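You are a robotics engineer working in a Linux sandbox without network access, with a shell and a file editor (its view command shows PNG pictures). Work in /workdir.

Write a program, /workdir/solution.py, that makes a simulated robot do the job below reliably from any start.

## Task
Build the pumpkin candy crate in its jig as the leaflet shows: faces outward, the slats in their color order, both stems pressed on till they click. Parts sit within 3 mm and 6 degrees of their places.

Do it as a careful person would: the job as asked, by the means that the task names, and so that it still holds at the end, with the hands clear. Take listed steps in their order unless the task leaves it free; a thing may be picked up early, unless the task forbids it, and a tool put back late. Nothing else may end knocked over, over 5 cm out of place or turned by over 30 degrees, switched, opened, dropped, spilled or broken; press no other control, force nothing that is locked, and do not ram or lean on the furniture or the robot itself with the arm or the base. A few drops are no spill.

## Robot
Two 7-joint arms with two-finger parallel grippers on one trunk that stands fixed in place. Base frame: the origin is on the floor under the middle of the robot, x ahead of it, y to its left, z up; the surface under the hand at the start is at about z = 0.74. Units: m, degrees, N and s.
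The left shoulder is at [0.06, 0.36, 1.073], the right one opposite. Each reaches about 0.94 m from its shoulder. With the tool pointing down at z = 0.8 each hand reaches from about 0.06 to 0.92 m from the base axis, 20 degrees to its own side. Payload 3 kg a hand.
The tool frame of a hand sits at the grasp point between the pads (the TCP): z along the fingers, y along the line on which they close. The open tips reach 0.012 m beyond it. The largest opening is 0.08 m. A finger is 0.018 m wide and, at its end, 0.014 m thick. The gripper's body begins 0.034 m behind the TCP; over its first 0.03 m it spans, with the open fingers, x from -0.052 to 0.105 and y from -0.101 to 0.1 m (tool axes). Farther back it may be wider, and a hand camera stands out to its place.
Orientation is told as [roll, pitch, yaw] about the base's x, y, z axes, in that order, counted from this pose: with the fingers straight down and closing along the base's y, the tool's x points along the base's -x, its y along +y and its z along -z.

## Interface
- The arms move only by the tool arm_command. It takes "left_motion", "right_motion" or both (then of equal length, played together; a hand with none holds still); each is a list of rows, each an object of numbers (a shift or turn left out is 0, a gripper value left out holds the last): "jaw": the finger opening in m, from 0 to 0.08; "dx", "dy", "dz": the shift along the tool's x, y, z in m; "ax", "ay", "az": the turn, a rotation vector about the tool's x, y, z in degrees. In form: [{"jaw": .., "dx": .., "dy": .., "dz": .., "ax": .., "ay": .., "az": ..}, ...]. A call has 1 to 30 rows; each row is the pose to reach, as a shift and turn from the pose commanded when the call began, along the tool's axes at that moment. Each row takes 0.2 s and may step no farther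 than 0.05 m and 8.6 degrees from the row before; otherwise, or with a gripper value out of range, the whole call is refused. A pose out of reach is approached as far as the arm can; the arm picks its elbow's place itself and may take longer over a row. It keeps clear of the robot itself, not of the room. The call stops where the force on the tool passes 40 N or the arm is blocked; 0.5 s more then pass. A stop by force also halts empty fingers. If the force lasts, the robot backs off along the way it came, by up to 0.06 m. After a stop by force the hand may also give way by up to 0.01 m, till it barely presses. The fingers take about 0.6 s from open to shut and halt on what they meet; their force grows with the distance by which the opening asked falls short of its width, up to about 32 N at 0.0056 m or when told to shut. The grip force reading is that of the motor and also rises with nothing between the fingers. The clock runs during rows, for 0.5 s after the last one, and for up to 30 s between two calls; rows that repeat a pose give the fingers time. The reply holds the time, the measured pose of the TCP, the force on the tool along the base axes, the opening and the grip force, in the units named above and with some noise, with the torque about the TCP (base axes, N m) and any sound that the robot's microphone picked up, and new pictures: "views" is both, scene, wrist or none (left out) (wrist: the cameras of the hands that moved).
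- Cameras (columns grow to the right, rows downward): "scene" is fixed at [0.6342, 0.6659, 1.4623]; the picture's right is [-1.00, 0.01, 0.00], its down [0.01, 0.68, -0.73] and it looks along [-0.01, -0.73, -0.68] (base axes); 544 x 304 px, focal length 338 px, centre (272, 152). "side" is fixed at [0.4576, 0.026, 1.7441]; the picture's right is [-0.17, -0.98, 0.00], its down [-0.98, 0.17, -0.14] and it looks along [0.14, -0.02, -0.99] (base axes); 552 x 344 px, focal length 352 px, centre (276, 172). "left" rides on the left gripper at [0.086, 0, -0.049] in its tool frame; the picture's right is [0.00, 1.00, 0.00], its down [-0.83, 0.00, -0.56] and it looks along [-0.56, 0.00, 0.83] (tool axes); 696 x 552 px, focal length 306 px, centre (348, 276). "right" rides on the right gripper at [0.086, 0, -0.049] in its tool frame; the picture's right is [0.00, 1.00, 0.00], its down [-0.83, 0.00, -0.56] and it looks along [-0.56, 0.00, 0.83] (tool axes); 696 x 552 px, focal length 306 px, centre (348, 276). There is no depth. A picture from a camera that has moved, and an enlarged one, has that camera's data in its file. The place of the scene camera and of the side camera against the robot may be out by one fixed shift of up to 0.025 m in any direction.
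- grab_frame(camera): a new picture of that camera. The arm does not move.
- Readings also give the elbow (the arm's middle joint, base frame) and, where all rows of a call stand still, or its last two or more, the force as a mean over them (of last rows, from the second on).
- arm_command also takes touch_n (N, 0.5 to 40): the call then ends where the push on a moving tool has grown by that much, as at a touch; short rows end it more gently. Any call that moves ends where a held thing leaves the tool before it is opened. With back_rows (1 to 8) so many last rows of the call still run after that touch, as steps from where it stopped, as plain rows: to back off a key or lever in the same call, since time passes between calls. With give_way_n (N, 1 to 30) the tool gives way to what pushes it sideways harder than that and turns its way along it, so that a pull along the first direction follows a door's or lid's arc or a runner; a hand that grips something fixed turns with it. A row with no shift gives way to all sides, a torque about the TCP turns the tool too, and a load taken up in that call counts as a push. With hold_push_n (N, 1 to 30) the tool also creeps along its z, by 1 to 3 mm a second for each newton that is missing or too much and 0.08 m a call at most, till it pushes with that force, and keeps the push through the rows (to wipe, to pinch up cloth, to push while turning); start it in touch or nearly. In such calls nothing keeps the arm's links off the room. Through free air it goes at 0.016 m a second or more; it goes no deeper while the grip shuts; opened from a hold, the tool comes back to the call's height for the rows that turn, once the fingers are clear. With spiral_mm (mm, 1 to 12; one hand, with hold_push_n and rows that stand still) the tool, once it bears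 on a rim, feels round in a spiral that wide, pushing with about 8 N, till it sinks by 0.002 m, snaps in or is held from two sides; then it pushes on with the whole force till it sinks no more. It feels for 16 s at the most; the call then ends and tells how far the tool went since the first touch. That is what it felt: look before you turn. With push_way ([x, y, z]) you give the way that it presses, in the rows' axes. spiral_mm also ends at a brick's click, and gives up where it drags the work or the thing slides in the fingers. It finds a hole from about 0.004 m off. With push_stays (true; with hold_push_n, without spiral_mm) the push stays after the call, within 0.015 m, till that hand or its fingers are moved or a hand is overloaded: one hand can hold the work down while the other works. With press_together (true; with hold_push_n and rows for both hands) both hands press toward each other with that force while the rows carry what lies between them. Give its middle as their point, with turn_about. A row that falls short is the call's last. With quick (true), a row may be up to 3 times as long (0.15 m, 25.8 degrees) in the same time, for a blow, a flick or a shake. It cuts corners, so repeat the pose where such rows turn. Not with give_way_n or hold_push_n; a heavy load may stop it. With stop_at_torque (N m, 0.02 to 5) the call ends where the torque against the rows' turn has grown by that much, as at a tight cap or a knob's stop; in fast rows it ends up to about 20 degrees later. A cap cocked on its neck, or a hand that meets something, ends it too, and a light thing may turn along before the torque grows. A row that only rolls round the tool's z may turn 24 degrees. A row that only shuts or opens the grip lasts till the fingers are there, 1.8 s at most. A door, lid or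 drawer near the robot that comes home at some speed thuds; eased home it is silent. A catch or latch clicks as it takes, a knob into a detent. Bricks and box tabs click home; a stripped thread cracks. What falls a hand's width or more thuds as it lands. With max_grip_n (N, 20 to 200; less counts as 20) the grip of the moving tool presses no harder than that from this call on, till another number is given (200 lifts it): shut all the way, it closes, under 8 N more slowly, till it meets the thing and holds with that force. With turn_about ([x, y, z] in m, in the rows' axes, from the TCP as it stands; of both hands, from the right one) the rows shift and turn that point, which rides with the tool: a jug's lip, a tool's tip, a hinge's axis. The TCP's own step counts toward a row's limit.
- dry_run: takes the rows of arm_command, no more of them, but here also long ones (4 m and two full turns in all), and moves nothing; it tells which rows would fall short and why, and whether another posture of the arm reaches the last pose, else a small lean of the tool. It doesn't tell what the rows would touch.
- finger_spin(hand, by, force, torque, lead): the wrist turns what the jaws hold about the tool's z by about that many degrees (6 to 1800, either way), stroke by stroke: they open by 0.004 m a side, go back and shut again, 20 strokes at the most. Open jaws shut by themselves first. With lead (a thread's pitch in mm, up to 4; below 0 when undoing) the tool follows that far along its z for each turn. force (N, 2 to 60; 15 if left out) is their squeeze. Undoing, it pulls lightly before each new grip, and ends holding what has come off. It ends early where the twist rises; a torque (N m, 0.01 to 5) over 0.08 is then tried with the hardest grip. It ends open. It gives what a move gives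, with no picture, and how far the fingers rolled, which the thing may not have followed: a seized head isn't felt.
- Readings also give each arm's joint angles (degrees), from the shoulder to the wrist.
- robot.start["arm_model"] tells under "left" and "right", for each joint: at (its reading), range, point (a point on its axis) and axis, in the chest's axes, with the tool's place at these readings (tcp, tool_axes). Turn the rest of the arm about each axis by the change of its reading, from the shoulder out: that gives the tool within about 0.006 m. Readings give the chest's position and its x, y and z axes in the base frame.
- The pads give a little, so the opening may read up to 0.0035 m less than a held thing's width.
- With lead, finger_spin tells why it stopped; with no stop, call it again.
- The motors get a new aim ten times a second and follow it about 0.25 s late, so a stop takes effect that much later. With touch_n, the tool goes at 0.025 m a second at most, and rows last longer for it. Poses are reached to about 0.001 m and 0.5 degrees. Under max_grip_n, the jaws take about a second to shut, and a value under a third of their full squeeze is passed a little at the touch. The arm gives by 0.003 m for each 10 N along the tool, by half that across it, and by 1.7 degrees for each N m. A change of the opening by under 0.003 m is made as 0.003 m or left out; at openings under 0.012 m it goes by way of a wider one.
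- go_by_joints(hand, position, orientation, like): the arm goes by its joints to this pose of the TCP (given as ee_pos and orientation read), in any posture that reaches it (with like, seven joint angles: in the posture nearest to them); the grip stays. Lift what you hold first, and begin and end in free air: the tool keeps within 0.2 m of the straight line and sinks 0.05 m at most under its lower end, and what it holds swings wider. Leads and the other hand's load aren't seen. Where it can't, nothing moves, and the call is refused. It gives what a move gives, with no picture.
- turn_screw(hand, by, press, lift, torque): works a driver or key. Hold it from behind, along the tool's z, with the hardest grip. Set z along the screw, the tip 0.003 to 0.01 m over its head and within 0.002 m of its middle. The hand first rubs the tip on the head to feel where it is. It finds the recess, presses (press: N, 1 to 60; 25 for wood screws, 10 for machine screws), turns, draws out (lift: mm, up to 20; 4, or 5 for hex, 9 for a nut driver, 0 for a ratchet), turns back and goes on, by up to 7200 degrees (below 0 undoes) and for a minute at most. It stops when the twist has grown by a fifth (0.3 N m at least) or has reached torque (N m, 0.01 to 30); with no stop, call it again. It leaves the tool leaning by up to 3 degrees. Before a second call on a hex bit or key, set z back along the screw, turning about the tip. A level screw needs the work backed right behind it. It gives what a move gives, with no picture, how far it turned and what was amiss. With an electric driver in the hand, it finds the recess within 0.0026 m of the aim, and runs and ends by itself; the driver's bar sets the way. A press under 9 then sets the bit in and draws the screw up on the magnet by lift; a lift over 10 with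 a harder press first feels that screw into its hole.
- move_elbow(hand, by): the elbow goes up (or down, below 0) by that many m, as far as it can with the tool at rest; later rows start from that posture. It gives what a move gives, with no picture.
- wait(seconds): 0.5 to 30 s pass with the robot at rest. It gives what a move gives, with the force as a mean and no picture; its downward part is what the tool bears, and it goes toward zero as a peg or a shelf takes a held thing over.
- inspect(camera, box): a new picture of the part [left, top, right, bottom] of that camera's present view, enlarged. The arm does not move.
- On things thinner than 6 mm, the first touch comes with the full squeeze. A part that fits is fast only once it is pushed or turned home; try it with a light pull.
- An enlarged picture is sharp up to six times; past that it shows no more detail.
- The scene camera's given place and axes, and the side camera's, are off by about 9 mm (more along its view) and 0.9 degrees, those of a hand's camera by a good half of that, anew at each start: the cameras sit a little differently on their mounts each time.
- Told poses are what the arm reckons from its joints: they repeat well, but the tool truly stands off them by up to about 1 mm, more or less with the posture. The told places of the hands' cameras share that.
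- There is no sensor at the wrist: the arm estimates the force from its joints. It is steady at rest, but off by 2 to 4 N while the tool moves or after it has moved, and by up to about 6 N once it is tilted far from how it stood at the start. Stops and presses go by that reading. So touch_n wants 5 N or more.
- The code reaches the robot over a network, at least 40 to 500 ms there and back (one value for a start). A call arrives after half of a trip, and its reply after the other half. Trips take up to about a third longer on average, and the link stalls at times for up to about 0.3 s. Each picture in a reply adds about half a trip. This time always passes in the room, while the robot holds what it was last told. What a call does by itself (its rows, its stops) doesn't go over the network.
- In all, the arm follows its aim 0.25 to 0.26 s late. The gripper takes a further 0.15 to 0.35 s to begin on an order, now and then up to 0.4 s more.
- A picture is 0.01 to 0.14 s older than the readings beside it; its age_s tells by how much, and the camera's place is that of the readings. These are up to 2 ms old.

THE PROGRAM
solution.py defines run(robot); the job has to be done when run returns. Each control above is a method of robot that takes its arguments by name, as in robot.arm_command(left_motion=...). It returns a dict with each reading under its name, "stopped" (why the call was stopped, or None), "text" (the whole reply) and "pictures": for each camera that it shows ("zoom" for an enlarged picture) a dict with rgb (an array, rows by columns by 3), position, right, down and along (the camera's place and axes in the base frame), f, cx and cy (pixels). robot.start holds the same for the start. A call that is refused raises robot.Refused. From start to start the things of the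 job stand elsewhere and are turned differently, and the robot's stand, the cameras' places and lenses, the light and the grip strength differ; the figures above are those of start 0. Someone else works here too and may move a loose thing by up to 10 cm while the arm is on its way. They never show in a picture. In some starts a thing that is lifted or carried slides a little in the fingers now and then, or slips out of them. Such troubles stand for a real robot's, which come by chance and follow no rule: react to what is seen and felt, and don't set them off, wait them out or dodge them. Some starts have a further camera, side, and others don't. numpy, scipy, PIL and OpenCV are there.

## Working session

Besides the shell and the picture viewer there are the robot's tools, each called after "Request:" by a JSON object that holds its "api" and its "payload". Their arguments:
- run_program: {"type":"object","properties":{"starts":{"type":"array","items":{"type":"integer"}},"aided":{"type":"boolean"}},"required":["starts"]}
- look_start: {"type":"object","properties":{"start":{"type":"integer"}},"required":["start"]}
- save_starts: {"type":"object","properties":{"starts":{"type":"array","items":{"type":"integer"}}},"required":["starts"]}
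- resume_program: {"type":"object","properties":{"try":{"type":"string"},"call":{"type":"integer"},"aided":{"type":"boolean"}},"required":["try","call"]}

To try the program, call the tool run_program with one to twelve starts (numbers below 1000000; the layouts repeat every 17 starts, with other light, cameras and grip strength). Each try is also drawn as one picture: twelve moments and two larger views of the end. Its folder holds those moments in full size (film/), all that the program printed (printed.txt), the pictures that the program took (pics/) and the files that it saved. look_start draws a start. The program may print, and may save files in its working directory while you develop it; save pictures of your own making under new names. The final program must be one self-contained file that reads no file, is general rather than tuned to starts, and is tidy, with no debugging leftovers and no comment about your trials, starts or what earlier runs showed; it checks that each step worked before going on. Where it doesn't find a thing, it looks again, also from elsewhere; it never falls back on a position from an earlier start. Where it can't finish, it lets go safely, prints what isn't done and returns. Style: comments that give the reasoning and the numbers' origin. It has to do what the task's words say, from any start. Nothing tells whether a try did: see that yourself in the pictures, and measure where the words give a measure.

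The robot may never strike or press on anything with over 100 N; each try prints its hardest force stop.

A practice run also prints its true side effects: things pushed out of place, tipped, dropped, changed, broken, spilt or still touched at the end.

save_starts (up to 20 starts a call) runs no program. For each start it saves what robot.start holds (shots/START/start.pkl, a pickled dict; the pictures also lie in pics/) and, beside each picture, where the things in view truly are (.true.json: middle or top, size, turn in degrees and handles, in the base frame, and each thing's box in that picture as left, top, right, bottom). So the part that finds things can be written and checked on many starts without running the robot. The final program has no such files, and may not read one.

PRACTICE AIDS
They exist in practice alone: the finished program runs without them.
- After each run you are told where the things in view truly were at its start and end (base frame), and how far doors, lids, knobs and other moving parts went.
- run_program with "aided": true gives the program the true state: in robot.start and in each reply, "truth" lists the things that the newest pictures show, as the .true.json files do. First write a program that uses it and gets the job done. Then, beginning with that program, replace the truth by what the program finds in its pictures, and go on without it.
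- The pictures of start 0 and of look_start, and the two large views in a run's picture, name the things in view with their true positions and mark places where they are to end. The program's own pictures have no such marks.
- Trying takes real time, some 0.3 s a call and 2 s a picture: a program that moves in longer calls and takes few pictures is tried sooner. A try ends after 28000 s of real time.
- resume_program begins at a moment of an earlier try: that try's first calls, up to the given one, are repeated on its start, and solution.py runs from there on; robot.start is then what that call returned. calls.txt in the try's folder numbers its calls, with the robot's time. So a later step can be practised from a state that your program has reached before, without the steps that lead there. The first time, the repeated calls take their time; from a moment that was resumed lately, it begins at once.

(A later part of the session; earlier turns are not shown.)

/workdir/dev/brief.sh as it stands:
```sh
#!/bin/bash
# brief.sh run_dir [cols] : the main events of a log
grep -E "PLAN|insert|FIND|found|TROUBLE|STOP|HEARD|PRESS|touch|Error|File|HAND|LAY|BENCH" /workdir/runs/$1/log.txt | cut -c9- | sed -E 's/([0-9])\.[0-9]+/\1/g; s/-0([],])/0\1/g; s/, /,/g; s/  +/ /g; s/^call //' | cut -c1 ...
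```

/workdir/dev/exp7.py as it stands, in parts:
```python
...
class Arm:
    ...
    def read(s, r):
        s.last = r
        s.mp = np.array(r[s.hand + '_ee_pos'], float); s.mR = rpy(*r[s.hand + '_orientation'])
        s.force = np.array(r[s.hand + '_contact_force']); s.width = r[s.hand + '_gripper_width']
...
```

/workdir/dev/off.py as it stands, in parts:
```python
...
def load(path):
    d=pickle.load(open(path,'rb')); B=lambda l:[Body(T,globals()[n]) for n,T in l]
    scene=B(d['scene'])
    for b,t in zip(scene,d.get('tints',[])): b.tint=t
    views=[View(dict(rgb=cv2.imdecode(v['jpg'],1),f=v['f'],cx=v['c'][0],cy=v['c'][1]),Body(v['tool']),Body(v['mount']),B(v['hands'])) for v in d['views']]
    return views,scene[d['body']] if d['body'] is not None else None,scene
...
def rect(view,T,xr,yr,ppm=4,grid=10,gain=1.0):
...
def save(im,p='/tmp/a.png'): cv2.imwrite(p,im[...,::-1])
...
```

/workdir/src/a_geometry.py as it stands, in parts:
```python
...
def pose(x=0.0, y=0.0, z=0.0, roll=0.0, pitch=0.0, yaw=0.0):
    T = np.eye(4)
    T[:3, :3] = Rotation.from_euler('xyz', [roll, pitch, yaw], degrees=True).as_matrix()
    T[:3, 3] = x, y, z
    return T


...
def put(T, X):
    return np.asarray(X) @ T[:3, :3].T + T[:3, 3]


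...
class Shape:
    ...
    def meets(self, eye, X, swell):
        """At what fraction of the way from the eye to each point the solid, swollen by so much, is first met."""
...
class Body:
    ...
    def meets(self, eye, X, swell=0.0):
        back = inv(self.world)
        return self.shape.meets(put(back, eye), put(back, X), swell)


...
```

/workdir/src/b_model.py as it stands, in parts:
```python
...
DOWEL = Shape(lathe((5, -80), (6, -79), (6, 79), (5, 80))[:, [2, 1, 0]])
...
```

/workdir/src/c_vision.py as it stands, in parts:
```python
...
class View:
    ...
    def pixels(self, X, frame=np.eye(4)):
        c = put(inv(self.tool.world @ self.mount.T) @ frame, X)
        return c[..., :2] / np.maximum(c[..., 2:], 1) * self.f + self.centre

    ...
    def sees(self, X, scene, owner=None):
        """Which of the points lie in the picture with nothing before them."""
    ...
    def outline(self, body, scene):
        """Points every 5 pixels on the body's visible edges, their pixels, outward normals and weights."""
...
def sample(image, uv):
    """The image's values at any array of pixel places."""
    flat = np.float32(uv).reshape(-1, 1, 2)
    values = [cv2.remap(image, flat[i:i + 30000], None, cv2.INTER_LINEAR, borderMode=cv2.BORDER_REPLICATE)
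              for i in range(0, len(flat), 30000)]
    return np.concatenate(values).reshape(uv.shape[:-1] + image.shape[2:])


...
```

Request:
{"api": "run_program", "payload": {"starts": [21,35,23,24]}}

```text
start 21: the program ran to its end; ended at 1859 s after 731 calls; force stops 0; side effects: none; picture: runs/021_start21/film.png
truly, at the start (base frame, m): pumpkin end middle [0.766, -0.13, 0.815], turned 90.0 degrees; crate divider middle [0.606, -0.13, 0.794], turned -90.0 degrees; pumpkin end middle [0.766, -0.215, 0.815], turned -90.0 degrees; crate divider middle [0.606, -0.215, 0.794], turned -90.0 degrees; black crate slat middle [0.66, 0.295, 0.765], turned -90.0 degrees; black crate slat middle [0.786, 0.295, 0.765], turned -90.0 degrees; green crate slat middle [0.576, 0.295, 0.765], turned -90.0 degrees; green crate slat middle [0.702, 0.295, 0.765], turned -90.0 degrees; purple crate slat middle [0.618, 0.295, 0.765], turned -90.0 degrees; purple crate slat middle [0.744, 0.295, 0.765], turned -90.0 degrees; dowel handle middle [0.595, 0.06, 0.765], turned -90.0 degrees; pumpkin stem middle [0.563, 0.182, 0.76], turned 170.0 degrees; pumpkin stem middle [0.757, -0.081, 0.76], turned 3.0 degrees; crate floor middle [0.751, 0.06, 0.759], turned -90.0 degrees; folded orange t-shirt middle [0.706, 0.546, 0.771], turned -89.0 degrees; pumpkin lid middle [0.786, -0.365, 0.777], turned -90.0 degrees
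truly, at the end (base frame, m): pumpkin end middle [0.751, 0.143, 0.817], turned 90.0 degrees; crate divider middle [0.625, -0.046, 0.764], turned -20.0 degrees; pumpkin end middle [0.751, -0.021, 0.817], turned -90.0 degrees; crate divider middle [0.606, -0.215, 0.794], turned -90.0 degrees; black crate slat middle [0.703, 0.061, 0.782], turned -90.0 degrees; black crate slat middle [0.799, 0.062, 0.782], turned -90.0 degrees; green crate slat middle [0.703, 0.062, 0.808], turned -90.0 degrees; green crate slat middle [0.8, 0.061, 0.808], turned -90.0 degrees; purple crate slat middle [0.703, 0.062, 0.834], turned -90.0 degrees; purple crate slat middle [0.8, 0.061, 0.834], turned -90.0 degrees; dowel handle middle [0.596, 0.06, 0.765], turned -91.0 degrees; pumpkin stem middle [0.563, 0.182, 0.76], turned 170.0 degrees; pumpkin stem middle [0.637, 0.139, 0.76], turned 150.0 degrees
placed 8 calls 731 cpu 680 | OUBLE it is nowhere to be seen | [  442] call 569 TROUBLE it is nowhere to be seen | [  576] call 647 TROUBLE it is nowhere to be seen | [  616] call 696 TROUBLE no hand can get at it | [  648] call 713 TROUBLE no hand can get at it | [  680] call 731 TROUBLE no hand can get at it | [  680] call 731 TROUBLE the divider could not be put in place | Not finished: the divider could not be put in place

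start 35: the program ran to its end; ended at 1114 s after 587 calls; force stops 0; side effects: none; picture: runs/021_start35/film.png
truly, at the start (base frame, m): pumpkin end middle [0.766, -0.18, 0.815], turned 90.0 degrees; crate divider middle [0.606, -0.18, 0.794], turned -90.0 degrees; pumpkin end middle [0.766, -0.265, 0.815], turned -90.0 degrees; crate divider middle [0.606, -0.265, 0.794], turned -90.0 degrees; black crate slat middle [0.66, 0.245, 0.765], turned -90.0 degrees; black crate slat middle [0.786, 0.245, 0.765], turned -90.0 degrees; green crate slat middle [0.576, 0.245, 0.765], turned -90.0 degrees; green crate slat middle [0.702, 0.245, 0.765], turned -90.0 degrees; purple crate slat middle [0.618, 0.245, 0.765], turned -90.0 degrees; purple crate slat middle [0.744, 0.245, 0.765], turned -90.0 degrees; dowel handle middle [0.595, 0.01, 0.765], turned -90.0 degrees; pumpkin stem middle [0.596, 0.132, 0.772], turned -90.0 degrees; pumpkin stem middle [0.919, -0.128, 0.751], turned -172.0 degrees; pumpkin lid middle [0.786, -0.415, 0.777], turned -90.0 degrees; plywood bat middle [0.858, -0.415, 0.776], turned -90.0 degrees; crate assembly board middle [0.701, 0.01, 0.753], turned -90.0 degrees
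truly, at the end (base frame, m): pumpkin end middle [0.751, 0.093, 0.817], turned 90.0 degrees; crate divider middle [0.751, 0.034, 0.796], turned -90.0 degrees; pumpkin end middle [0.752, -0.072, 0.817], turned -90.0 degrees; crate divider middle [0.751, -0.014, 0.796], turned -90.0 degrees; black crate slat middle [0.704, 0.01, 0.782], turned -90.0 degrees; black crate slat middle [0.799, 0.01, 0.782], turned -90.0 degrees; green crate slat middle [0.704, 0.01, 0.808], turned -90.0 degrees; green crate slat middle [0.8, 0.011, 0.808], turned -90.0 degrees; purple crate slat middle [0.703, 0.01, 0.834], turned -90.0 degrees; purple crate slat middle [0.799, 0.011, 0.834], turned -90.0 degrees; dowel handle middle [0.751, 0.01, 0.873], turned -90.0 degrees; pumpkin stem middle [0.751, 0.097, 0.89], turned -76.0 degrees; pumpkin stem middle [0.752, -0.076, 0.89], turned -165.0 degrees
placed 13 calls 587 cpu 240 | [   76] call 100 TROUBLE nothing of it is in view

start 23: the program ran to its end; ended at 954 s after 571 calls; force stops 0; side effects: none; picture: runs/021_start23/film.png
truly, at the start (base frame, m): pumpkin end middle [0.766, -0.13, 0.815], turned 90.0 degrees; crate divider middle [0.606, -0.13, 0.794], turned -90.0 degrees; pumpkin end middle [0.766, -0.215, 0.815], turned -90.0 degrees; crate divider middle [0.606, -0.215, 0.794], turned -90.0 degrees; black crate slat middle [0.66, 0.295, 0.765], turned -90.0 degrees; black crate slat middle [0.786, 0.295, 0.765], turned -90.0 degrees; green crate slat middle [0.576, 0.295, 0.765], turned -90.0 degrees; green crate slat middle [0.702, 0.295, 0.765], turned -90.0 degrees; purple crate slat middle [0.618, 0.295, 0.765], turned -90.0 degrees; purple crate slat middle [0.744, 0.295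, 0.765], turned -90.0 degrees; dowel handle middle [0.595, 0.06, 0.765], turned -90.0 degrees; pumpkin stem middle [0.596, 0.182, 0.772], turned -90.0 degrees; pumpkin stem middle [0.733, -0.287, 0.751], turned -87.0 degrees; pumpkin lid middle [0.786, -0.365, 0.777], turned -90.0 degrees; plywood bat middle [0.858, -0.365, 0.776], turned -90.0 degrees; crate floor middle [0.751, 0.06, 0.759], turned -90.0 degrees
truly, at the end (base frame, m): pumpkin end middle [0.751, 0.143, 0.817], turned 90.0 degrees; crate divider middle [0.75, 0.084, 0.796], turned -90.0 degrees; pumpkin end middle [0.751, -0.021, 0.817], turned -90.0 degrees; crate divider middle [0.751, 0.037, 0.796], turned -90.0 degrees; black crate slat middle [0.703, 0.06, 0.782], turned -90.0 degrees; black crate slat middle [0.799, 0.061, 0.782], turned -90.0 degrees; green crate slat middle [0.703, 0.06, 0.808], turned -90.0 degrees; green crate slat middle [0.799, 0.061, 0.808], turned -90.0 degrees; purple crate slat middle [0.703, 0.06, 0.834], turned -90.0 degrees; purple crate slat middle [0.799, 0.061, 0.834], turned -90.0 degrees; dowel handle middle [0.751, 0.06, 0.873], turned -90.0 degrees; pumpkin stem middle [0.751, 0.147, 0.89], turned -76.0 degrees; pumpkin stem middle [0.751, -0.026, 0.89], turned 15.0 degrees
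placed 13 calls 571 cpu 222 | [  215] call 549 TROUBLE nothing of it is in view

start 24: the program ran to its end; ended at 1218 s after 576 calls; force stops 0; side effects: none; picture: runs/021_start24/film.png
truly, at the start (base frame, m): pumpkin end middle [0.766, -0.28, 0.815], turned 90.0 degrees; crate divider middle [0.606, -0.28, 0.794], turned -90.0 degrees; pumpkin end middle [0.766, -0.365, 0.815], turned -90.0 degrees; crate divider middle [0.606, -0.365, 0.794], turned -90.0 degrees; black crate slat middle [0.66, 0.145, 0.765], turned -90.0 degrees; black crate slat middle [0.786, 0.145, 0.765], turned -90.0 degrees; green crate slat middle [0.576, 0.145, 0.765], turned -90.0 degrees; green crate slat middle [0.702, 0.145, 0.765], turned -90.0 degrees; purple crate slat middle [0.618, 0.145, 0.765], turned -90.0 degrees; purple crate slat middle [0.744, 0.145, 0.765], turned -90.0 degrees; dowel handle middle [0.595, -0.09, 0.765], turned -90.0 degrees; pumpkin stem middle [0.596, 0.032, 0.772], turned -90.0 degrees; pumpkin stem middle [0.519, -0.316, 0.751], turned 176.0 degrees; crate assembly board middle [0.701, -0.09, 0.753], turned -90.0 degrees; crate floor middle [0.751, -0.09, 0.759], turned -90.0 degrees; folded orange t-shirt middle [0.706, 0.395, 0.771], turned -89.0 degrees
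truly, at the end (base frame, m): pumpkin end middle [0.751, -0.008, 0.817], turned 90.0 degrees; crate divider middle [0.751, -0.066, 0.796], turned -90.0 degrees; pumpkin end middle [0.751, -0.172, 0.817], turned -90.0 degrees; crate divider middle [0.606, -0.365, 0.794], turned -90.0 degrees; black crate slat middle [0.799, -0.091, 0.782], turned -90.0 degrees; black crate slat middle [0.703, -0.089, 0.782], turned -90.0 degrees; green crate slat middle [0.799, -0.089, 0.808], turned -90.0 degrees; green crate slat middle [0.704, -0.09, 0.808], turned -90.0 degrees; purple crate slat middle [0.799, -0.09, 0.834], turned -90.0 degrees; purple crate slat middle [0.704, -0.09, 0.834], turned -90.0 degrees; dowel handle middle [0.595, -0.09, 0.765], turned -90.0 degrees; pumpkin stem middle [0.596, 0.032, 0.772], turned -90.0 degrees; pumpkin stem middle [0.519, -0.316, 0.751], turned 176.0 degrees
placed 8 calls 576 cpu 461 | OUBLE no hand can get at it | [  352] call 506 TROUBLE nothing of it is in view | [  374] call 512 TROUBLE no hand can get at it | [  376] call 520 TROUBLE nothing of it is in view | [  441] call 570 TROUBLE nothing of it is in view | [  461] call 576 TROUBLE no hand can get at it | [  461] call 576 TROUBLE the divider could not be put in place | Not finished: the divider could not be put in place
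```

```bash
cd /workdir; dev/brief.sh 021_start21 200 | tail -42; echo; dev/brief.sh 021_start24 200 | tail -32
```

```text
 found [-105,81,-7,-180,76,18] axis [-0 -0 0]
133 PLAN end right cost 0 drop 0 w 20 grip [0,0,89,0,0,180] from [15,-275,87,0,0,0] to [0,-82,89,0,0,0] slack 87 38
140 insert end right cost 0 drop 0 w 20 grip [0,0,89,0,0,180] from [14,-274,111,0,0,0] to [0,-82,89,0,0,0] slack 86 38
169 PLAN black slat left cost 16 drop 4 w 6 grip [47,0,12,0,0,180] from [35,282,8,0,0,-90] to [47,47,29,0,0,-89] slack 75 23
177 insert black slat left cost 8 drop 4 w 6 grip [47,0,12,0,0,180] from [35,281,33,0,0,-89] to [47,47,29,0,0,-89] slack 79 23
204 PLAN black slat left cost 11 drop 0 w 6 grip [47,0,12,0,15,180] from [-91,282,8,0,15,-90] to [-47,47,25,0,15,-89] slack 195 90
211 insert black slat left cost 0 drop 0 w 6 grip [47,0,12,0,15,180] from [-91,282,33,0,15,-90] to [-47,47,25,0,15,-89] slack 198 90
249 PLAN green slat left cost 3 drop 0 w 6 grip [32,0,9,0,-10,180] from [-49,267,5,0,-10,-90] to [48,32,48,0,-10,-90] slack 157 30
256 insert green slat left cost 0 drop 0 w 6 grip [32,0,9,0,-10,180] from [-48,266,29,0,-10,-90] to [48,32,48,0,-10,-90] slack 162 30
281 PLAN green slat left cost 2 drop 0 w 6 grip [32,0,9,0,0,180] from [-175,267,5,0,0,-90] to [-47,32,48,0,0,-89] slack 281 108
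288 insert green slat left cost 0 drop 0 w 6 grip [32,0,9,0,0,180] from [-174,266,29,0,0,-90] to [-47,32,48,0,0,-89] slack 285 108
315 PLAN purple slat left cost 3 drop 0 w 6 grip [20,0,9,0,-15,180] from [-7,255,5,0,-15,-90] to [48,20,74,0,-15,-90] slack 115 33
 STOP stopped in row 6 (left hand): the held thing left the tool; the commanded pose is now the measured one
321 TROUBLE it slipped from the fingers
324 FIND purple slat
 found [-6,234,-7,179,0,89] axis [ 0 0. -1. ]
340 PLAN purple slat left cost 3 drop 0 w 6 grip [20,0,-9,-180,15,-180] from [-6,254,1,0,-15,-90] to [48,20,74,0,-15,-90] slack 117 33
347 insert purple slat left cost 0 drop 0 w 6 grip [20,0,-9,-180,15,-180] from [-6,255,26,0,-14,-90] to [48,20,74,0,-15,-90] slack 120 33
372 PLAN purple slat left cost 0 drop 0 w 6 grip [0,0,9,0,0,180] from [-133,235,5,0,0,-90] to [-47,0,74,0,0,-89] slack 237 97
379 insert purple slat left cost 0 drop 0 w 6 grip [0,0,9,0,0,180] from [-132,234,28,0,0,-90] to [-47,0,74,0,0,-89] slack 240 97
423 PLAN divider left cost 7 drop 8 w 6 grip [0,0,73,0,0,0] from [-145,-190,71,0,0,0] to [0,24,81,0,0,0] slack 73 63
433 insert divider left cost 7 drop 8 w 6 grip [0,0,73,0,0,0] from [-145,-190,95,0,0,0] to [0,24,81,0,0,0] slack 74 63
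 STOP stopped in row 10 (left hand): the held thing left the tool; the commanded pose is now the measured one
 HEARD thud
434 TROUBLE it slipped from the fingers
437 FIND divider
506 TROUBLE nothing of it is in view
506 TROUBLE it is nowhere to be seen
509 FIND divider
569 TROUBLE it is nowhere to be seen
572 FIND divider
647 TROUBLE it is nowhere to be seen
652 FIND divider
 found [220,-78,20,90,56,-173] axis [-0 1. 0]
696 TROUBLE no hand can get at it
698 FIND divider
 found [201,-54,0,-30,0,-84] axis [0 0 0]
713 TROUBLE no hand can get at it
715 FIND divider
 found [231,-51,44,148,0,-84] axis [-0 -0 0]
731 TROUBLE no hand can get at it
731 TROUBLE the divider could not be put in place

305 PLAN purple slat left cost 1 drop 0 w 6 grip [0,0,9,0,-5,180] from [-7,235,5,0,-5,-90] to [-47,0,74,0,-5,-90] slack 88 31
312 insert purple slat left cost 0 drop 0 w 6 grip [0,0,9,0,-5,180] from [-6,234,30,0,-5,-90] to [-47,0,74,0,-5,-90] slack 91 31
347 PLAN divider right cost 8 drop 10 w 6 grip [0,0,73,0,0,0] from [-145,-190,71,0,0,0] to [0,24,83,0,0,0] slack 255 56
356 insert divider right cost 8 drop 10 w 6 grip [0,0,73,0,0,0] from [-145,-190,96,0,0,0] to [0,24,83,0,0,0] slack 258 56
384 TROUBLE no hand can get at it
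386 FIND divider
441 TROUBLE nothing of it is in view
459 TROUBLE nothing of it is in view
 found [221,-90,-1,29,-1,101] axis [0 0 0]
460 TROUBLE no hand can get at it
462 FIND divider
468 TROUBLE nothing of it is in view
 found [234,-84,21,-91,60,-171] axis [ 0 -0 0]
474 TROUBLE no hand can get at it
476 FIND divider
482 TROUBLE nothing of it is in view
 found [223,-88,-1,35,2,96] axis [0 0 0]
484 TROUBLE no hand can get at it
486 FIND divider
492 TROUBLE nothing of it is in view
 found [232,-60,20,-90,60,-171] axis [ 0 -0 -0. ]
498 TROUBLE no hand can get at it
500 FIND divider
506 TROUBLE nothing of it is in view
 found [236,-82,20,-88,60,-170] axis [ 0 -0 0]
512 TROUBLE no hand can get at it
514 FIND divider
520 TROUBLE nothing of it is in view
570 TROUBLE nothing of it is in view
 found [252,-107,45,-150,1,97] axis [-0 -0 0]
576 TROUBLE no hand can get at it
576 TROUBLE the divider could not be put in place
```

```bash
cd /workdir && grep -n -A40 "call 356 insert" runs/021_start24/log.txt | cut -c1-260 | head -70
```

```text
131:[  150] call 356 insert divider right cost 8.3 drop 10 w 6 grip [0.0, 0.0, 73.0, 0.0, -0.0, 0.0] from [-145.3, -190.4, 96.0, -0.2, -0.5, 0.3] to [0.0, 24.0, 83.0, 0.0, -0.0, 0.0] slack 258 56
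132-[  152]   v060 sup 0.56 divider [0.6, 23.4, 107.6, 0.0, 0.3, -0.0] bias [ 0.6 -0.3 -0.4] [-0.1 -0.6 -0.7]
133-[  152]     off seat [  0.6  -0.6 107.6   0.    0.3  -0. ] in hand [ 0.2  0.   0.3  0.   0.4 -0. ] w 5.1 F [-0.7  -1.23 -0.28]
134-[  153]   v061 sup 0.57 divider [0.4, 24.2, 96.6, 0.1, 0.4, 0.0] bias [ 0.4 -0.  -0.5] [-0.1 -0.  -0.6]
135-[  153]     off seat [ 0.4  0.2 96.6  0.1  0.4  0. ] in hand [ 0.1 -0.   0.5  0.   0.4 -0. ] w 5.1 F [ 0.09 -0.47  0.11]
136-[  154]   v062 sup 0.67 divider [0.2, 24.0, 18.1, 0.0, -0.7, 0.1] bias [-0.5  0.3 -0.6] [ 0.8  0.  -0.8]
137-[  154]     off seat [ 0.2  0.  18.1  0.  -0.7  0.1] in hand [-0.4 -0.   0.6 -0.   0.1 -0.1] w 5.1 F [-0.65 -1.07 -0.94]
138-[  155]   v063 sup 0.69 divider [-0.6, 24.2, 18.3, 0.1, -0.0, 0.1] bias [-0.5  0.2 -0.7] [ 0.8  0.1 -0.9]
139-[  155]     off seat [-0.6  0.2 18.3  0.1 -0.   0.1] in hand [-0.3 -0.   0.5 -0.   0.  -0.1] w 5.1 F [-0.49 -0.57 -1.09]
140-[  157]   v064 sup 0.67 divider [0.2, 23.9, 17.6, -0.2, 0.3, -0.4] bias [-0.4  0.2 -0.8] [ 0.6  0.4 -0.8]
141-[  157]     off seat [ 0.2 -0.1 17.6 -0.2  0.3 -0.4] in hand [-0.2 -0.   0.5 -0.   0.  -0.1] w 5.1 F [-0.07 -0.3  -0.98]
142-[  158]   v065 sup 0.71 divider [0.6, 24.4, 10.6, 0.0, 0.1, -0.4] bias [-0.5  0.  -0.7] [ 0.8  0.1 -0.6]
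143-[  158]     off seat [ 0.6  0.4 10.6  0.   0.1 -0.4] in hand [-0.2 -0.1  0.4 -0.2 -0.1 -0.1] w 5.1 F [-0.26 -1.11 -0.15]
144-[  159]   v066 sup 0.79 divider [-0.3, 21.9, 0.4, -1.9, -0.1, -0.4] bias [-0.2 -0.4 -0.8] [-0.3  0.3 -0.6]
145-[  159]       J 384 right [-3, -17, -7, 125, 9, 68, -73] elbow [0.0459, -0.3691, 1.3991] at [0.5368, -0.4178, 1.1599] [0.0, -11.2, 60.0]
146-[  161] call 384 TROUBLE no hand can get at it
147-Trouble with the divider: no hand can get at it.
148-[  164]   regroup [750.8, -90.1, 768.2, 0.0, 0.0, 0.0]
149-[  164] call 386 FIND divider
150-[  165]   close-ups of [ 1. 23.  0.] 4
151-[  172]   v067 sup 0.17 divider [2.1, 9.6, 39.9, 90.0, 4.7, -89.9] bias [-0.7  0.9 -1. ] [ 0.2 -0.  -0.5]
152-[  179]   v068 sup 0.15 divider [-64.4, 2.3, 46.1, -94.1, 6.9, -86.6] bias [-0.8  1.  -1.1] [ 0.2 -0.  -0.5]
153-[  186]   v069 sup 0.21 divider [-1.3, 26.6, 20.1, 89.6, 17.1, -0.4] bias [-0.9  1.1 -1.1] [ 0.2 -0.  -0.5]
154-[  193]   v070 sup 0.14 divider [-40.6, -17.1, 33.0, 78.5, 16.2, 162.0] bias [-0.9  1.2 -1.1] [ 0.2 -0.1 -0.5]
155-[  193]       J 402 right [-2, -17, -8, 125, 9, 68, -72] elbow [0.0429, -0.3708, 1.3989] at [0.5347, -0.4171, 1.1595] [0.1, -11.1, 59.9]
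156-[  194]       J 419 left [9, -17, 3, 126, 10, 64, -52] elbow [0.0459, 0.358, 1.3991] at [0.5347, 0.2358, 1.1595] [0.1, -10.9, -59.7]
157-[  209] call 441 TROUBLE nothing of it is in view
158-[  209]       J 443 right [-2, -17, -8, 125, 8, 68, -72] elbow [0.0438, -0.37, 1.3992] at [0.5357, -0.4154, 1.16] [-0.1, -10.8, 59.9]
159-[  209]   close-ups of [ 243. -108.   13.] 3
160-[  213]   v071 sup 0.23 divider [242.7, -114.3, 9.1, 87.3, 57.4, -171.9] bias [-0.1 -0.3 -0. ] [ 0.3  0.1 -0.1]
161-[  218]   v072 sup 0.21 divider [223.0, -89.5, -13.3, 30.4, -0.6, 99.6] bias [-0.  -0.3 -0.2] [ 0.4  0.3 -0.3]
162-[  222]   v073 sup 0.24 divider [250.8, -83.0, 33.6, 148.7, 1.4, -79.6] bias [ 0.  -0.4 -0.1] [ 0.4  0.  -0.2]
163-[  226]   v074 sup 0.19 divider [223.9, -90.4, -14.1, -36.8, -0.9, -82.1] bias [-0.1 -0.3  0.1] [ 0.3 -0.4 -0.1]
164-[  241]   close-ups of [219.  61.  12.] 3
165-[  247]   v075 sup 0.21 divider [222.2, 107.4, 35.3, 143.6, 3.0, -78.4] bias [-0.3 -0.1 -0.5] [-0.4 -0.2  0.3]
166-[  251]   v076 sup 0.22 divider [209.4, 91.0, 12.5, -96.5, 47.4, -172.0] bias [-0.1 -0.2 -1.1] [-0.3 -0.2  0.8]
167-[  256]   v077 sup 0.25 divider [228.5, 39.7, -0.4, 79.9, 41.5, -171.1] bias [ 0.1 -0.1 -1.3] [-0.2 -0.2  0.4]
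168-[  260]   v078 sup 0.29 divider [203.7, 31.1, -12.9, -29.9, -0.2, -81.4] bias [ 0.3  0.  -1.3] [ 0.  -0.3 -0.1]
169-[  275] call 459 TROUBLE nothing of it is in view
170-[  275]   close-ups of [ 253. -141.   10.] 1
171-[  277]   v079 sup 0.41 divider [229.7, -115.0, 65.2, 149.2, 0.2, -80.9] bias [-0.3  0.   0.3]
```

```bash
cd /workdir && grep -n -A32 "call 437 FIND" runs/021_start21/log.txt | cut -c1-200 | head -50
```

```text
173:[  219] call 437 FIND divider
174-[  219]   close-ups of [-104. -132.    0.] 4
175-[  227]   v073 sup 0.08 divider [-113.4, -95.8, 6.2, 87.2, -18.4, -2.4] bias [ 0.3  0.4 -0.4] [ 0.9 -0.6 -0.3]
176-[  234]   v074 sup 0.09 divider [-82.2, -105.5, -4.5, -90.6, -0.7, 66.9] bias [ 0.2  0.5 -0.6] [ 1.  -0.7 -0.1]
177-[  241]   v075 sup 0.13 divider [-136.2, -91.3, 0.3, -94.6, 3.4, -87.6] bias [-0.1  0.6 -0.8] [ 1.  -0.8 -0. ]
178-[  248]   v076 sup 0.19 divider [-104.0, -85.5, 15.8, 105.5, -0.1, -77.1] bias [-0.3  0.7 -0.9] [ 1.2 -0.8 -0.2]
179-[  248]       J 452 right [7, -18, 1, 126, 10, 65, -56] elbow [0.043, -0.3609, 1.3989] at [0.5361, -0.2673, 1.1602] [0.1, -10.9, 60.1]
180-[  265]   close-ups of [-164.  -51.  -13.] 0
181-[  281]   close-ups of [-104.   90.   -1.] 4
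182-[  288]   v077 sup 0.09 divider [-93.6, 76.7, -7.6, -83.4, -9.8, 30.9] bias [-0.4  0.1  0.1] [ 0.8  0.  -1.1]
183-[  295]   v078 sup 0.09 divider [-85.9, 111.4, -2.1, 92.3, 0.6, -67.6] bias [-0.5  0.   0.2] [ 0.9  0.  -1.3]
184-[  301]   v079 sup 0.10 divider [-69.0, 131.1, -6.2, 92.8, 5.0, -98.8] bias [-0.5 -0.   0.4] [ 0.9  0.  -1.3]
185-[  308]   v080 sup 0.09 divider [-135.2, 104.3, -4.1, 85.9, -13.5, 78.0] bias [-0.5 -0.   0.3] [ 0.9  0.  -1.3]
186-[  325]       J 499 left [2, -18, -8, 126, 8, 67, -68] elbow [0.0389, 0.372, 1.3992] at [0.5352, 0.3847, 1.1618] [0.3, -10.8, -60.1]
187-[  325] call 506 TROUBLE nothing of it is in view
188-[  326]   close-ups of [223. -68.   9.] 2
189-[  329]   v081 sup 0.30 divider [239.6, -44.3, 26.3, 132.0, 20.6, -63.9] bias [ 0.  -0.1 -0.4] [ 0.1  0.2 -0.2]
190-[  333]   v082 sup 0.20 divider [205.3, -49.4, -19.2, 42.0, 8.8, 88.4] bias [ 0.1 -0.1 -0.8] [ 0.1  0.  -0.3]
191-[  336]   v083 sup 0.26 divider [217.9, -38.2, 6.4, 86.2, 43.5, -176.1] bias [ 0.  -0.1 -0.9] [ 0.2  0.2 -0.4]
192-[  340]   v084 sup 0.29 divider [219.4, -20.9, 2.8, -85.0, 48.3, -173.2] bias [-0.   0.  -0.8] [-0.   0.2  0.1]
193-[  340] call 506 TROUBLE it is nowhere to be seen
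194-Trouble with the divider: it is nowhere to be seen.
195-[  342]   regroup [750.8, 60.0, 768.7, 0.0, -0.0, 0.1]
196-[  342] call 509 FIND divider
197-[  358]   close-ups of [-106.   96.   -5.] 4
198-[  364]   v085 sup 0.10 divider [-91.6, 79.4, -4.7, -89.5, -3.9, 41.3] bias [ 0.1 -0.1  0.5] [ 0.7 -0.1 -0.7]
199-[  371]   v086 sup 0.10 divider [-84.8, 112.2, 2.5, 98.4, 4.8, -69.3] bias [ 0.2 -0.   0.6] [ 0.8  0.  -0.8]
200-[  377]   v087 sup 0.09 divider [-99.4, 107.8, -7.0, -79.7, 0.6, -1.8] bias [ 0.2 -0.   0.7] [ 0.9  0.1 -0.9]
201-[  384]   v088 sup 0.13 divider [-135.9, 106.0, -4.5, 91.7, -7.2, 92.3] bias [0.3 0.1 0.6] [ 0.8  0.1 -0.8]
202-[  400]       J 556 left [1, -18, -7, 126, 9, 68, -69] elbow [0.039, 0.37, 1.399] at [0.5347, 0.3864, 1.1608] [0.0, -11.1, -59.8]
203-[  400]   close-ups of [-165.  127.  -13.] 0
204-[  415]   close-ups of [-163.  -59.  -11.] 4
205-[  421]   v089 sup 0.15 divider [-167.4, -18.7, -10.7, -89.8, 10.5, -179.9] bias [0.3 0.  0.2] [-0.5 -1.1  1.5]
```

View /workdir/runs/021_start21/v076.jpg

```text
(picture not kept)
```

View /workdir/runs/021_start24/v066.jpg

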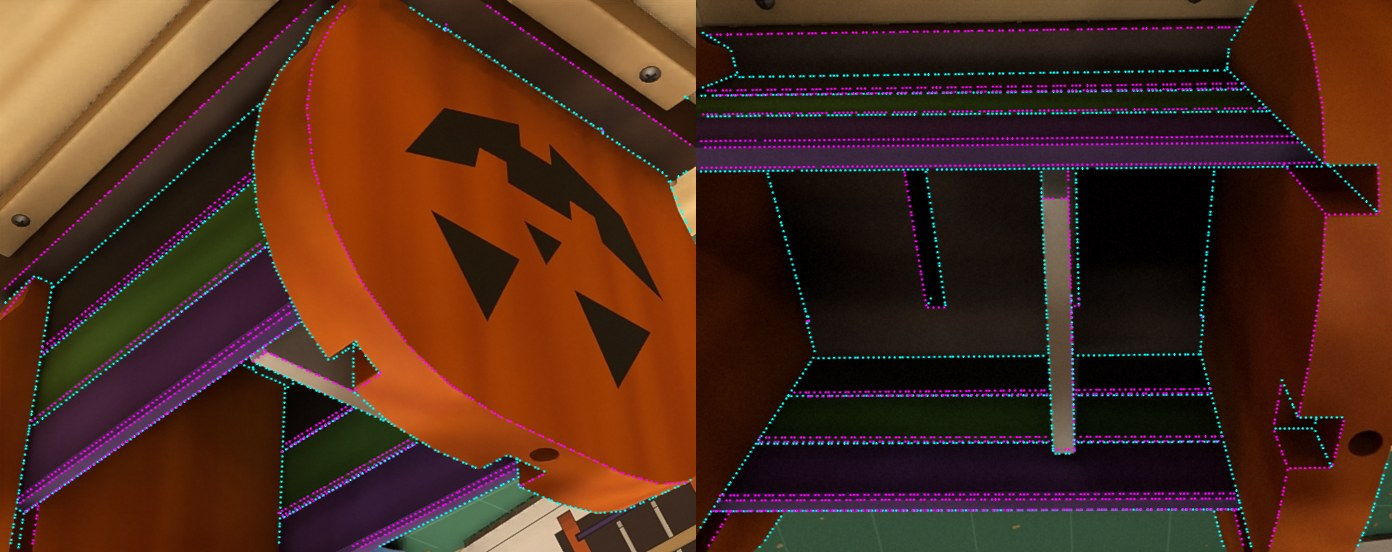

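```bash
cd /workdir && cat dev/off.py; cat /tmp/t10.py; ls runs | tr '\n' ' '
```

```text
import sys,glob,pickle,time
exec(''.join(open(f).read() for f in sorted(glob.glob('/workdir/src/*.py'))))
np.set_printoptions(precision=2, suppress=True, linewidth=200)
def six(T): return np.r_[T[:3, 3], Rotation.from_matrix(T[:3, :3]).as_euler('xyz', degrees=True)].round(1).tolist()
def load(path):
    d=pickle.load(open(path,'rb')); B=lambda l:[Body(T,globals()[n]) for n,T in l]
    scene=B(d['scene'])
    for b,t in zip(scene,d.get('tints',[])): b.tint=t
    views=[View(dict(rgb=cv2.imdecode(v['jpg'],1),f=v['f'],cx=v['c'][0],cy=v['c'][1]),Body(v['tool']),Body(v['mount']),B(v['hands'])) for v in d['views']]
    return views,scene[d['body']] if d['body'] is not None else None,scene
def draw(view, bodies, scene, k=1):
    im = cv2.resize(view.rgb,None,fx=k,fy=k,interpolation=cv2.INTER_CUBIC)
    for b in bodies:
        X, uv, n, w = view.outline(b, scene)
        for (u, v), q in zip((uv+.5)*k-.5, w):
            cv2.circle(im, (int(u * 16), int(v * 16)), 10, (0, 255, 255) if q == 1 else (255, 0, 255), -1, cv2.LINE_AA, 4)
    return im
def rect(view,T,xr,yr,ppm=4,grid=10,gain=1.0):
    a=np.arange(xr[0]*ppm,xr[1]*ppm)/ppm; b=np.arange(yr[1]*ppm,yr[0]*ppm,-1)/ppm
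    X=np.stack(np.broadcast_arrays(a[None,:],b[:,None],0.),-1)
    im=np.clip(sample(view.rgb.astype(np.float32),view.pixels(X,T))*gain,0,255).astype(np.uint8).copy()
    for g in range(-400,400,grid):
        u=int((g-xr[0])*ppm); v=int((yr[1]-g)*ppm)
        if 0<=u<im.shape[1]: im[::4,u]=(0,255,255); cv2.putText(im,str(g),(u+2,10),0,.35,(255,255,0))
        if 0<=v<im.shape[0]: im[v,::4]=(0,255,255); cv2.putText(im,str(g),(1,v-2),0,.35,(255,255,0))
    return im
def save(im,p='/tmp/a.png'): cv2.imwrite(p,im[...,::-1])
class Fake:
    def __init__(s,n=0): s.start=pickle.load(open(f'/workdir/shots/{n}/start.pkl','rb'))
    def dry_run(s,**k): return {}
def fakejob(y0=10):
    j=Job(Fake()); j.stand.T=pose(-1,-y0); return j
exec(open('dev/off.py').read())
j=fakejob()
for p,kind in [a.split(':') for a in sys.argv[1:]]:
    views,b,scene=load(f'runs/{p}.pkl')
    sc=[x for x in scene if x is not b]
    st=Part(kind.split()[-1],b.T); st.call(kind); spot=put(b.T,st.middle); t=time.time(); st.lost=True
    j.scene=lambda *w:sc+[st]*(not st.lost and st not in w); j.landmarks=lambda:[x for x in sc if x.shape in (FLOOR,BOARD,RACK,END,SLAT,DOWEL,DIVIDER)]
    _s=Job.settle
    def settle(*a):
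        s=_s(j,*a); print('   ',round(s,2),six(st.T)); return s
    j.settle=settle
    s,T=j.recognise(st,views,spot,np.ptp(st.shape.corners,axis=0).max()+30)
    print(p,round(s,2),T is not None and six(T),round(time.time()-t,1))
002_start0 003_start1 004_start1 005_start1 005_start2 006_start1 006_start10 006_start11 006_start12 006_start18 006_start3 006_start4 006_start5 006_start6 006_start7 006_start8 006_start9 007_start0 008_start0 009_start0 010_start0 011_start1 011_start10 011_start2 011_start5 012_start0 012_start4 013_start0 013_start1 013_start4 014_start0 015_start0 015_start1 015_start4 016_start0 017_start0 017_start4 018_start2 018_start5 019_start0 020_start0 021_start21 021_start23 021_start24 021_start35 
```

```bash
cd /workdir
cat > /tmp/t13.py <<'E'
exec(open('dev/off.py').read())
for run in sys.argv[1:]:
    acc={}
    for k in (1,2,3):
        views,b,scene=load(f'runs/{run}/v00{k}.pkl')
        for v in views:
            cam=round(float(v.mount.T[:3,3].sum()),3)
            for body in scene:
                n=next(k for k,s in globals().items() if s is body.shape)
                if n in('TABLE','CLEATS','RAILS','RESTS','SLAT'): continue
                if n=='BOARD': X=np.array(list(product(range(-200,100,10),range(-320,320,10),[-20])))
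                elif n=='RACK': X=np.array(list(product(range(-200,80,10),range(-300,-165,10),[-2])))
                elif n=='FLOOR': X=np.array(list(product(range(-55,56,10),range(-100,100,10),[0])))
                elif n=='DIVIDER': X=np.array(list(product(range(-35,36,4),(-3,3),range(8,62,4))))
                elif n=='DOWEL': X=np.array(list(product(range(-70,70,2),[0],[6])))
                elif n=='END': X=np.array(list(product(range(-35,36,4),(-10,10),range(8,100,4))))
                X=put(body.world,X); c=sample(v.image,v.pixels(X))[v.sees(X,scene,body)]
                acc.setdefault(cam,{}).setdefault(n,[]).append(c)
    for cam,d in acc.items():
        s=f'{run:12s}'
        for n in ('BOARD','RACK','DIVIDER','DOWEL','END','FLOOR'):
            c=np.vstack(d[n]); m=np.median(c[:,::2]-c[:,1:2],axis=0); s+=f' {n[:3]} {m[0]:.2f} {m[1]:.2f} L{np.median(c[:,1]):.1f}'
        print(s)
E
python3 /tmp/t13.py 021_start21 021_start23 021_start24 021_start35 017_start0 017_start4 018_start2 018_start5 015_start1
```

```text
021_start21  BOA 0.16 -0.31 L5.1 RAC 0.20 -0.34 L5.0 DIV 0.15 -0.23 L5.0 DOW 0.18 -0.34 L5.2 END 0.67 -0.80 L4.3 FLO 0.23 -0.17 L4.5
021_start21  BOA 0.18 -0.35 L5.2 RAC 0.21 -0.36 L5.0 DIV 0.18 -0.26 L4.9 DOW 0.20 -0.38 L5.2 END 0.69 -0.74 L4.4 FLO 0.25 -0.20 L4.5
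021_start23  BOA 0.19 -0.35 L5.1 RAC 0.23 -0.38 L5.0 DIV 0.18 -0.26 L5.0 DOW 0.21 -0.38 L5.2 END 0.69 -0.82 L4.3 FLO 0.25 -0.20 L4.4
021_start23  BOA 0.17 -0.36 L5.1 RAC 0.21 -0.37 L5.0 DIV 0.18 -0.26 L4.9 DOW 0.20 -0.39 L5.1 END 0.69 -0.75 L4.3 FLO 0.24 -0.20 L4.4
021_start24  BOA 0.20 -0.36 L5.2 RAC 0.24 -0.39 L5.1 DIV 0.20 -0.27 L5.1 DOW 0.22 -0.39 L5.3 END 0.70 -0.82 L4.4 FLO 0.27 -0.21 L4.5
021_start24  BOA 0.20 -0.36 L4.9 RAC 0.23 -0.36 L4.7 DIV 0.20 -0.26 L4.6 DOW 0.22 -0.38 L5.0 END 0.70 -0.69 L4.1 FLO 0.25 -0.20 L4.2
021_start35  BOA 0.17 -0.33 L5.1 RAC 0.21 -0.36 L5.0 DIV 0.15 -0.24 L5.0 DOW 0.19 -0.36 L5.2 END 0.68 -0.81 L4.3 FLO 0.24 -0.19 L4.4
021_start35  BOA 0.21 -0.36 L5.1 RAC 0.24 -0.36 L4.9 DIV 0.21 -0.26 L4.8 DOW 0.23 -0.38 L5.1 END 0.71 -0.69 L4.3 FLO 0.27 -0.20 L4.4
017_start0   BOA 0.19 -0.37 L5.1 RAC 0.22 -0.40 L5.0 DIV 0.17 -0.28 L5.0 DOW 0.20 -0.40 L5.2 END 0.68 -0.81 L4.3 FLO 0.25 -0.22 L4.5
017_start0   BOA 0.19 -0.37 L5.3 RAC 0.23 -0.37 L5.1 DIV 0.19 -0.26 L5.0 DOW 0.21 -0.39 L5.3 END 0.71 -0.74 L4.4 FLO 0.26 -0.21 L4.6
017_start4   BOA 0.20 -0.30 L5.3 RAC 0.24 -0.33 L5.1 DIV 0.19 -0.23 L5.1 DOW 0.22 -0.33 L5.3 END 0.71 -0.81 L4.4 FLO 0.27 -0.16 L4.6
017_start4   BOA 0.20 -0.32 L5.2 RAC 0.23 -0.32 L5.0 DIV 0.20 -0.23 L4.9 DOW 0.22 -0.34 L5.2 END 0.72 -0.73 L4.3 FLO 0.27 -0.17 L4.5
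018_start2   BOA 0.20 -0.34 L5.1 RAC 0.24 -0.37 L5.0 DIV 0.19 -0.24 L4.9 DOW 0.22 -0.37 L5.1 END 0.70 -0.79 L4.3 FLO 0.26 -0.19 L4.4
018_start2   BOA 0.23 -0.34 L5.1 RAC 0.27 -0.35 L5.0 DIV 0.23 -0.24 L4.8 DOW 0.25 -0.37 L5.2 END 0.74 -0.74 L4.3 FLO 0.29 -0.19 L4.4
018_start5   BOA 0.17 -0.35 L5.3 RAC 0.22 -0.39 L5.2 DIV 0.16 -0.28 L5.1 DOW 0.17 -0.37 L5.4 END 0.69 -0.82 L4.5 FLO 0.27 -0.22 L4.7
018_start5   BOA 0.20 -0.36 L5.3 RAC 0.23 -0.38 L5.1 DIV 0.20 -0.28 L5.0 DOW 0.22 -0.38 L5.3 END 0.73 -0.80 L4.4 FLO 0.28 -0.22 L4.6
015_start1   BOA 0.20 -0.34 L5.1 RAC 0.24 -0.38 L5.0 DIV 0.18 -0.26 L5.0 DOW 0.22 -0.37 L5.2 END 0.70 -0.80 L4.3 FLO 0.27 -0.20 L4.5
015_start1   BOA 0.17 -0.35 L5.2 RAC 0.20 -0.36 L5.0 DIV 0.17 -0.26 L4.9 DOW 0.19 -0.38 L5.2 END 0.68 -0.73 L4.3 FLO 0.24 -0.20 L4.4
```

```bash
cd /workdir && cat > /tmp/t14.py <<'E'
exec(open('dev/off.py').read())
views,b,scene=load('runs/021_start21/v076.pkl')
for v in views:
    X=np.array(list(product(range(-135,-110,3),range(-115,-85,3),[-3])))
    c=sample(v.image,v.pixels(X)); print(np.median(c[:,::2]-c[:,1:2],axis=0),np.median(c[:,1]))
vs=views[:3]+load('runs/021_start21/v001.pkl')[0][1:4]
sc1=[x for x in scene if x is not b and x.shape is not DOWEL]
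sc2=[x for x in load('runs/021_start21/v001.pkl')[2] if x.shape is not DOWEL]
ims=[]
for i,v in enumerate(vs):
    sc=sc1 if i<3 else sc2
    uv = np.stack(np.meshgrid(*[np.arange(1, n, 3) for n in v.size]), axis=-1)
    rays = np.dstack([(uv - v.centre) / v.f, np.ones(uv.shape[:2])]) @ (v.tool.world @ v.mount.T)[:3, :3].T
    rays/=np.linalg.norm(rays,axis=2,keepdims=True)
    d=np.array([body.meets(v.eye, v.eye + rays.reshape(-1, 3), 0) for body in sc+v.hands]).min(0).clip(0,2000).reshape(uv.shape[:2]).astype(np.float32)
    mm=np.median(d)/v.f
    g=cv2.GaussianBlur(v.image[...,1],(0,0),max(0.8,0.7/mm))
    G=np.hypot(*np.gradient(g))/mm
    known=np.zeros(v.rgb.shape[:2],np.uint8)
    for body in sc+v.hands:
        for p in v.outline(body,sc)[1]: cv2.circle(known,tuple(np.rint(p).astype(int)),int(max(4,2.5/mm)),1,-1)
    m=(G/0.06).clip(0,1)
    im=np.uint8(np.dstack([m,m*(1-known),m*(1-known)])*255)
    ims.append(im); print(mm)
save(cv2.resize(np.vstack([np.hstack(ims[:3]),np.hstack(ims[3:])]),None,fx=.8,fy=.8))
E
python3 /tmp/t14.py
```

```text
[ 0.07 -0.12] 5.4312925
[ 0.05 -0.12] 5.5709615
[ 0.08 -0.12] 5.294635
[ 0.07 -0.13] 5.4023867
0.37195423
0.33263382
0.3429213
1.7527385
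1.0852824
1.177728
```

View /tmp/a.png

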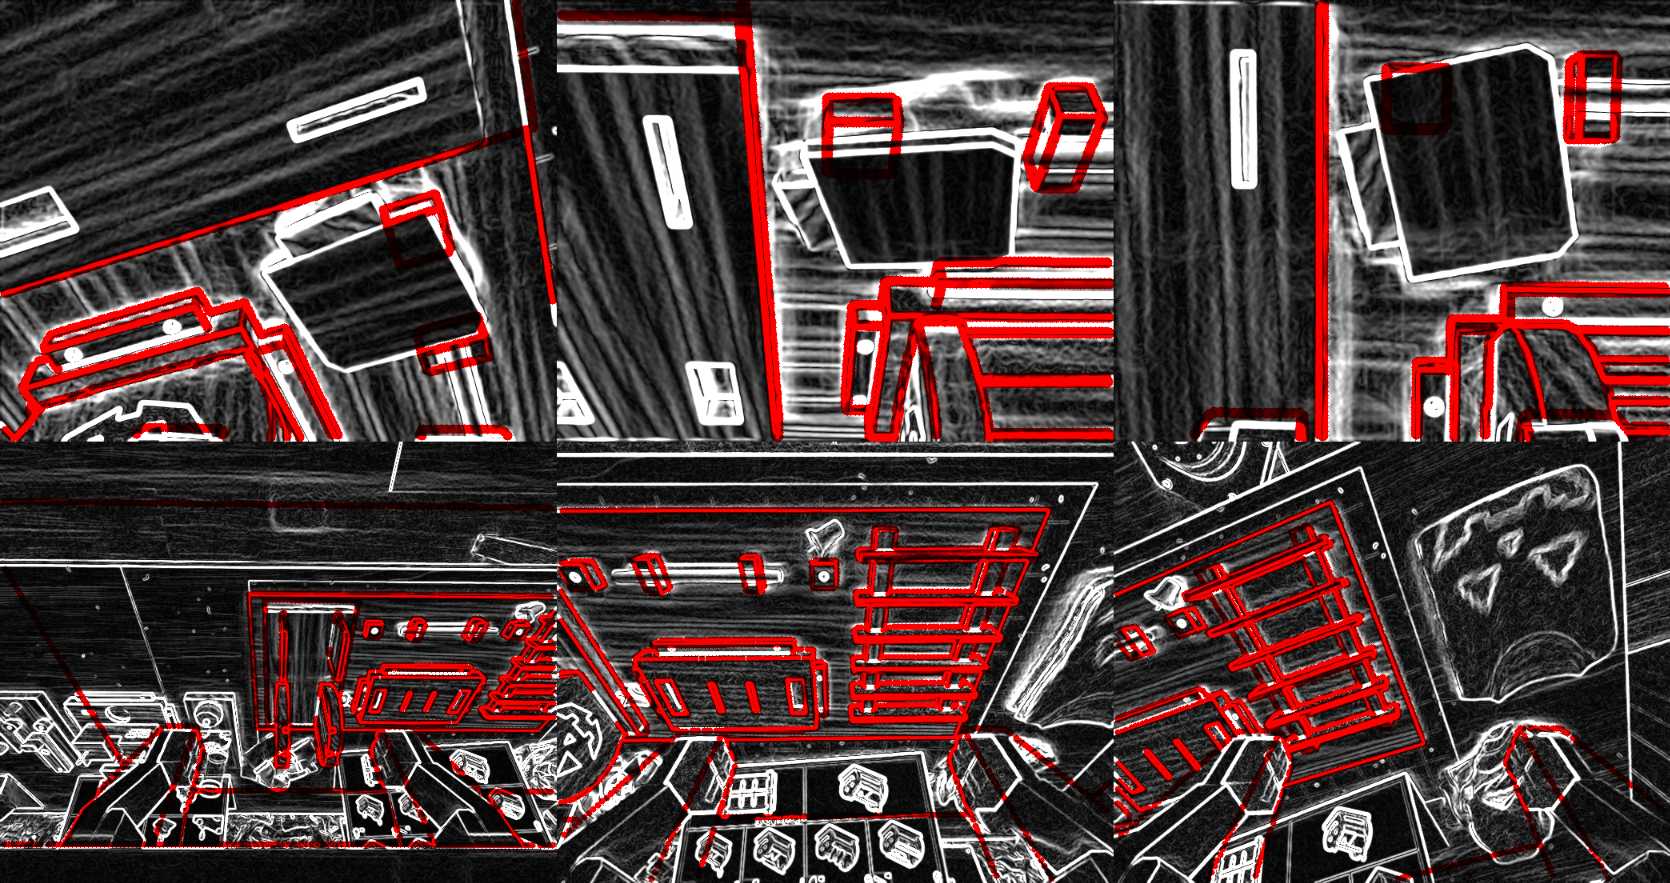

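```bash
cd /workdir && for r in runs/01[7-9]* runs/02*; do [ -f $r/log.txt ] && grep -B1 -E "^\[.{5}\]   found \[" $r/log.txt | grep sup | awk -v r=$r '{for(i=1;i<=NF;i++) if($i=="sup") printf "%s:%s ", $(i+2), $(i+1)}'; done; echo; grep -h "sup .* dowel" runs/02*/log.txt | awk '{for(i=1;i<=NF;i++) if($i=="sup") printf "%s ", $(i+1)}'
cat > /tmp/t15.py <<'E'
exec(open('dev/off.py').read())
views,b,scene=load('runs/021_start21/v076.pkl')
v2=load('runs/021_start21/v003.pkl')[0]+load('runs/021_start21/v002.pkl')[0]
a=rect(views[0],pose(z=-2),(-225,-90),(-260,-140),4)
b=rect(v2[0],pose(z=-2),(-225,115),(-345,-140),3)
c=rect(v2[-1],pose(z=-2),(-225,115),(-345,-140),3)
H=max(x.shape[0] for x in (a,b,c))
save(np.hstack([np.pad(x,((0,H-x.shape[0]),(0,4),(0,0))) for x in (a,b)]))
E
python3 /tmp/t15.py
```

```text
stem:0.13 stem:0.45 stem:0.46 stem:0.44 stem:0.49 stem:0.13 stem:0.43 stem:0.45 stem:0.44 stem:0.45 stem:0.44 stem:0.45 stem:0.45 stem:0.45 stem:0.43 stem:0.45 stem:0.16 stem:0.48 stem:0.46 stem:0.46 stem:0.45 stem:0.46 stem:0.47 stem:0.46 stem:0.46 stem:0.47 stem:0.46 end:0.46 black:0.66 black:0.70 black:0.71 black:0.71 black:0.47 black:0.71 green:0.50 green:0.51 green:0.51 green:0.53 green:0.51 purple:0.34 stem:0.40 stem:0.49 stem:0.41 purple:0.34 divider:0.22 divider:0.17 divider:0.21 stem:0.15 stem:0.50 stem:0.46 stem:0.14 stem:0.38 divider:0.24 divider:0.21 divider:0.25 divider:0.24 divider:0.24 divider:0.24 stem:0.13 stem:0.33 stem:0.46 stem:0.42 
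0.56 0.69 0.68 0.70 0.74 0.51 0.61 0.60 0.63 0.68 
```

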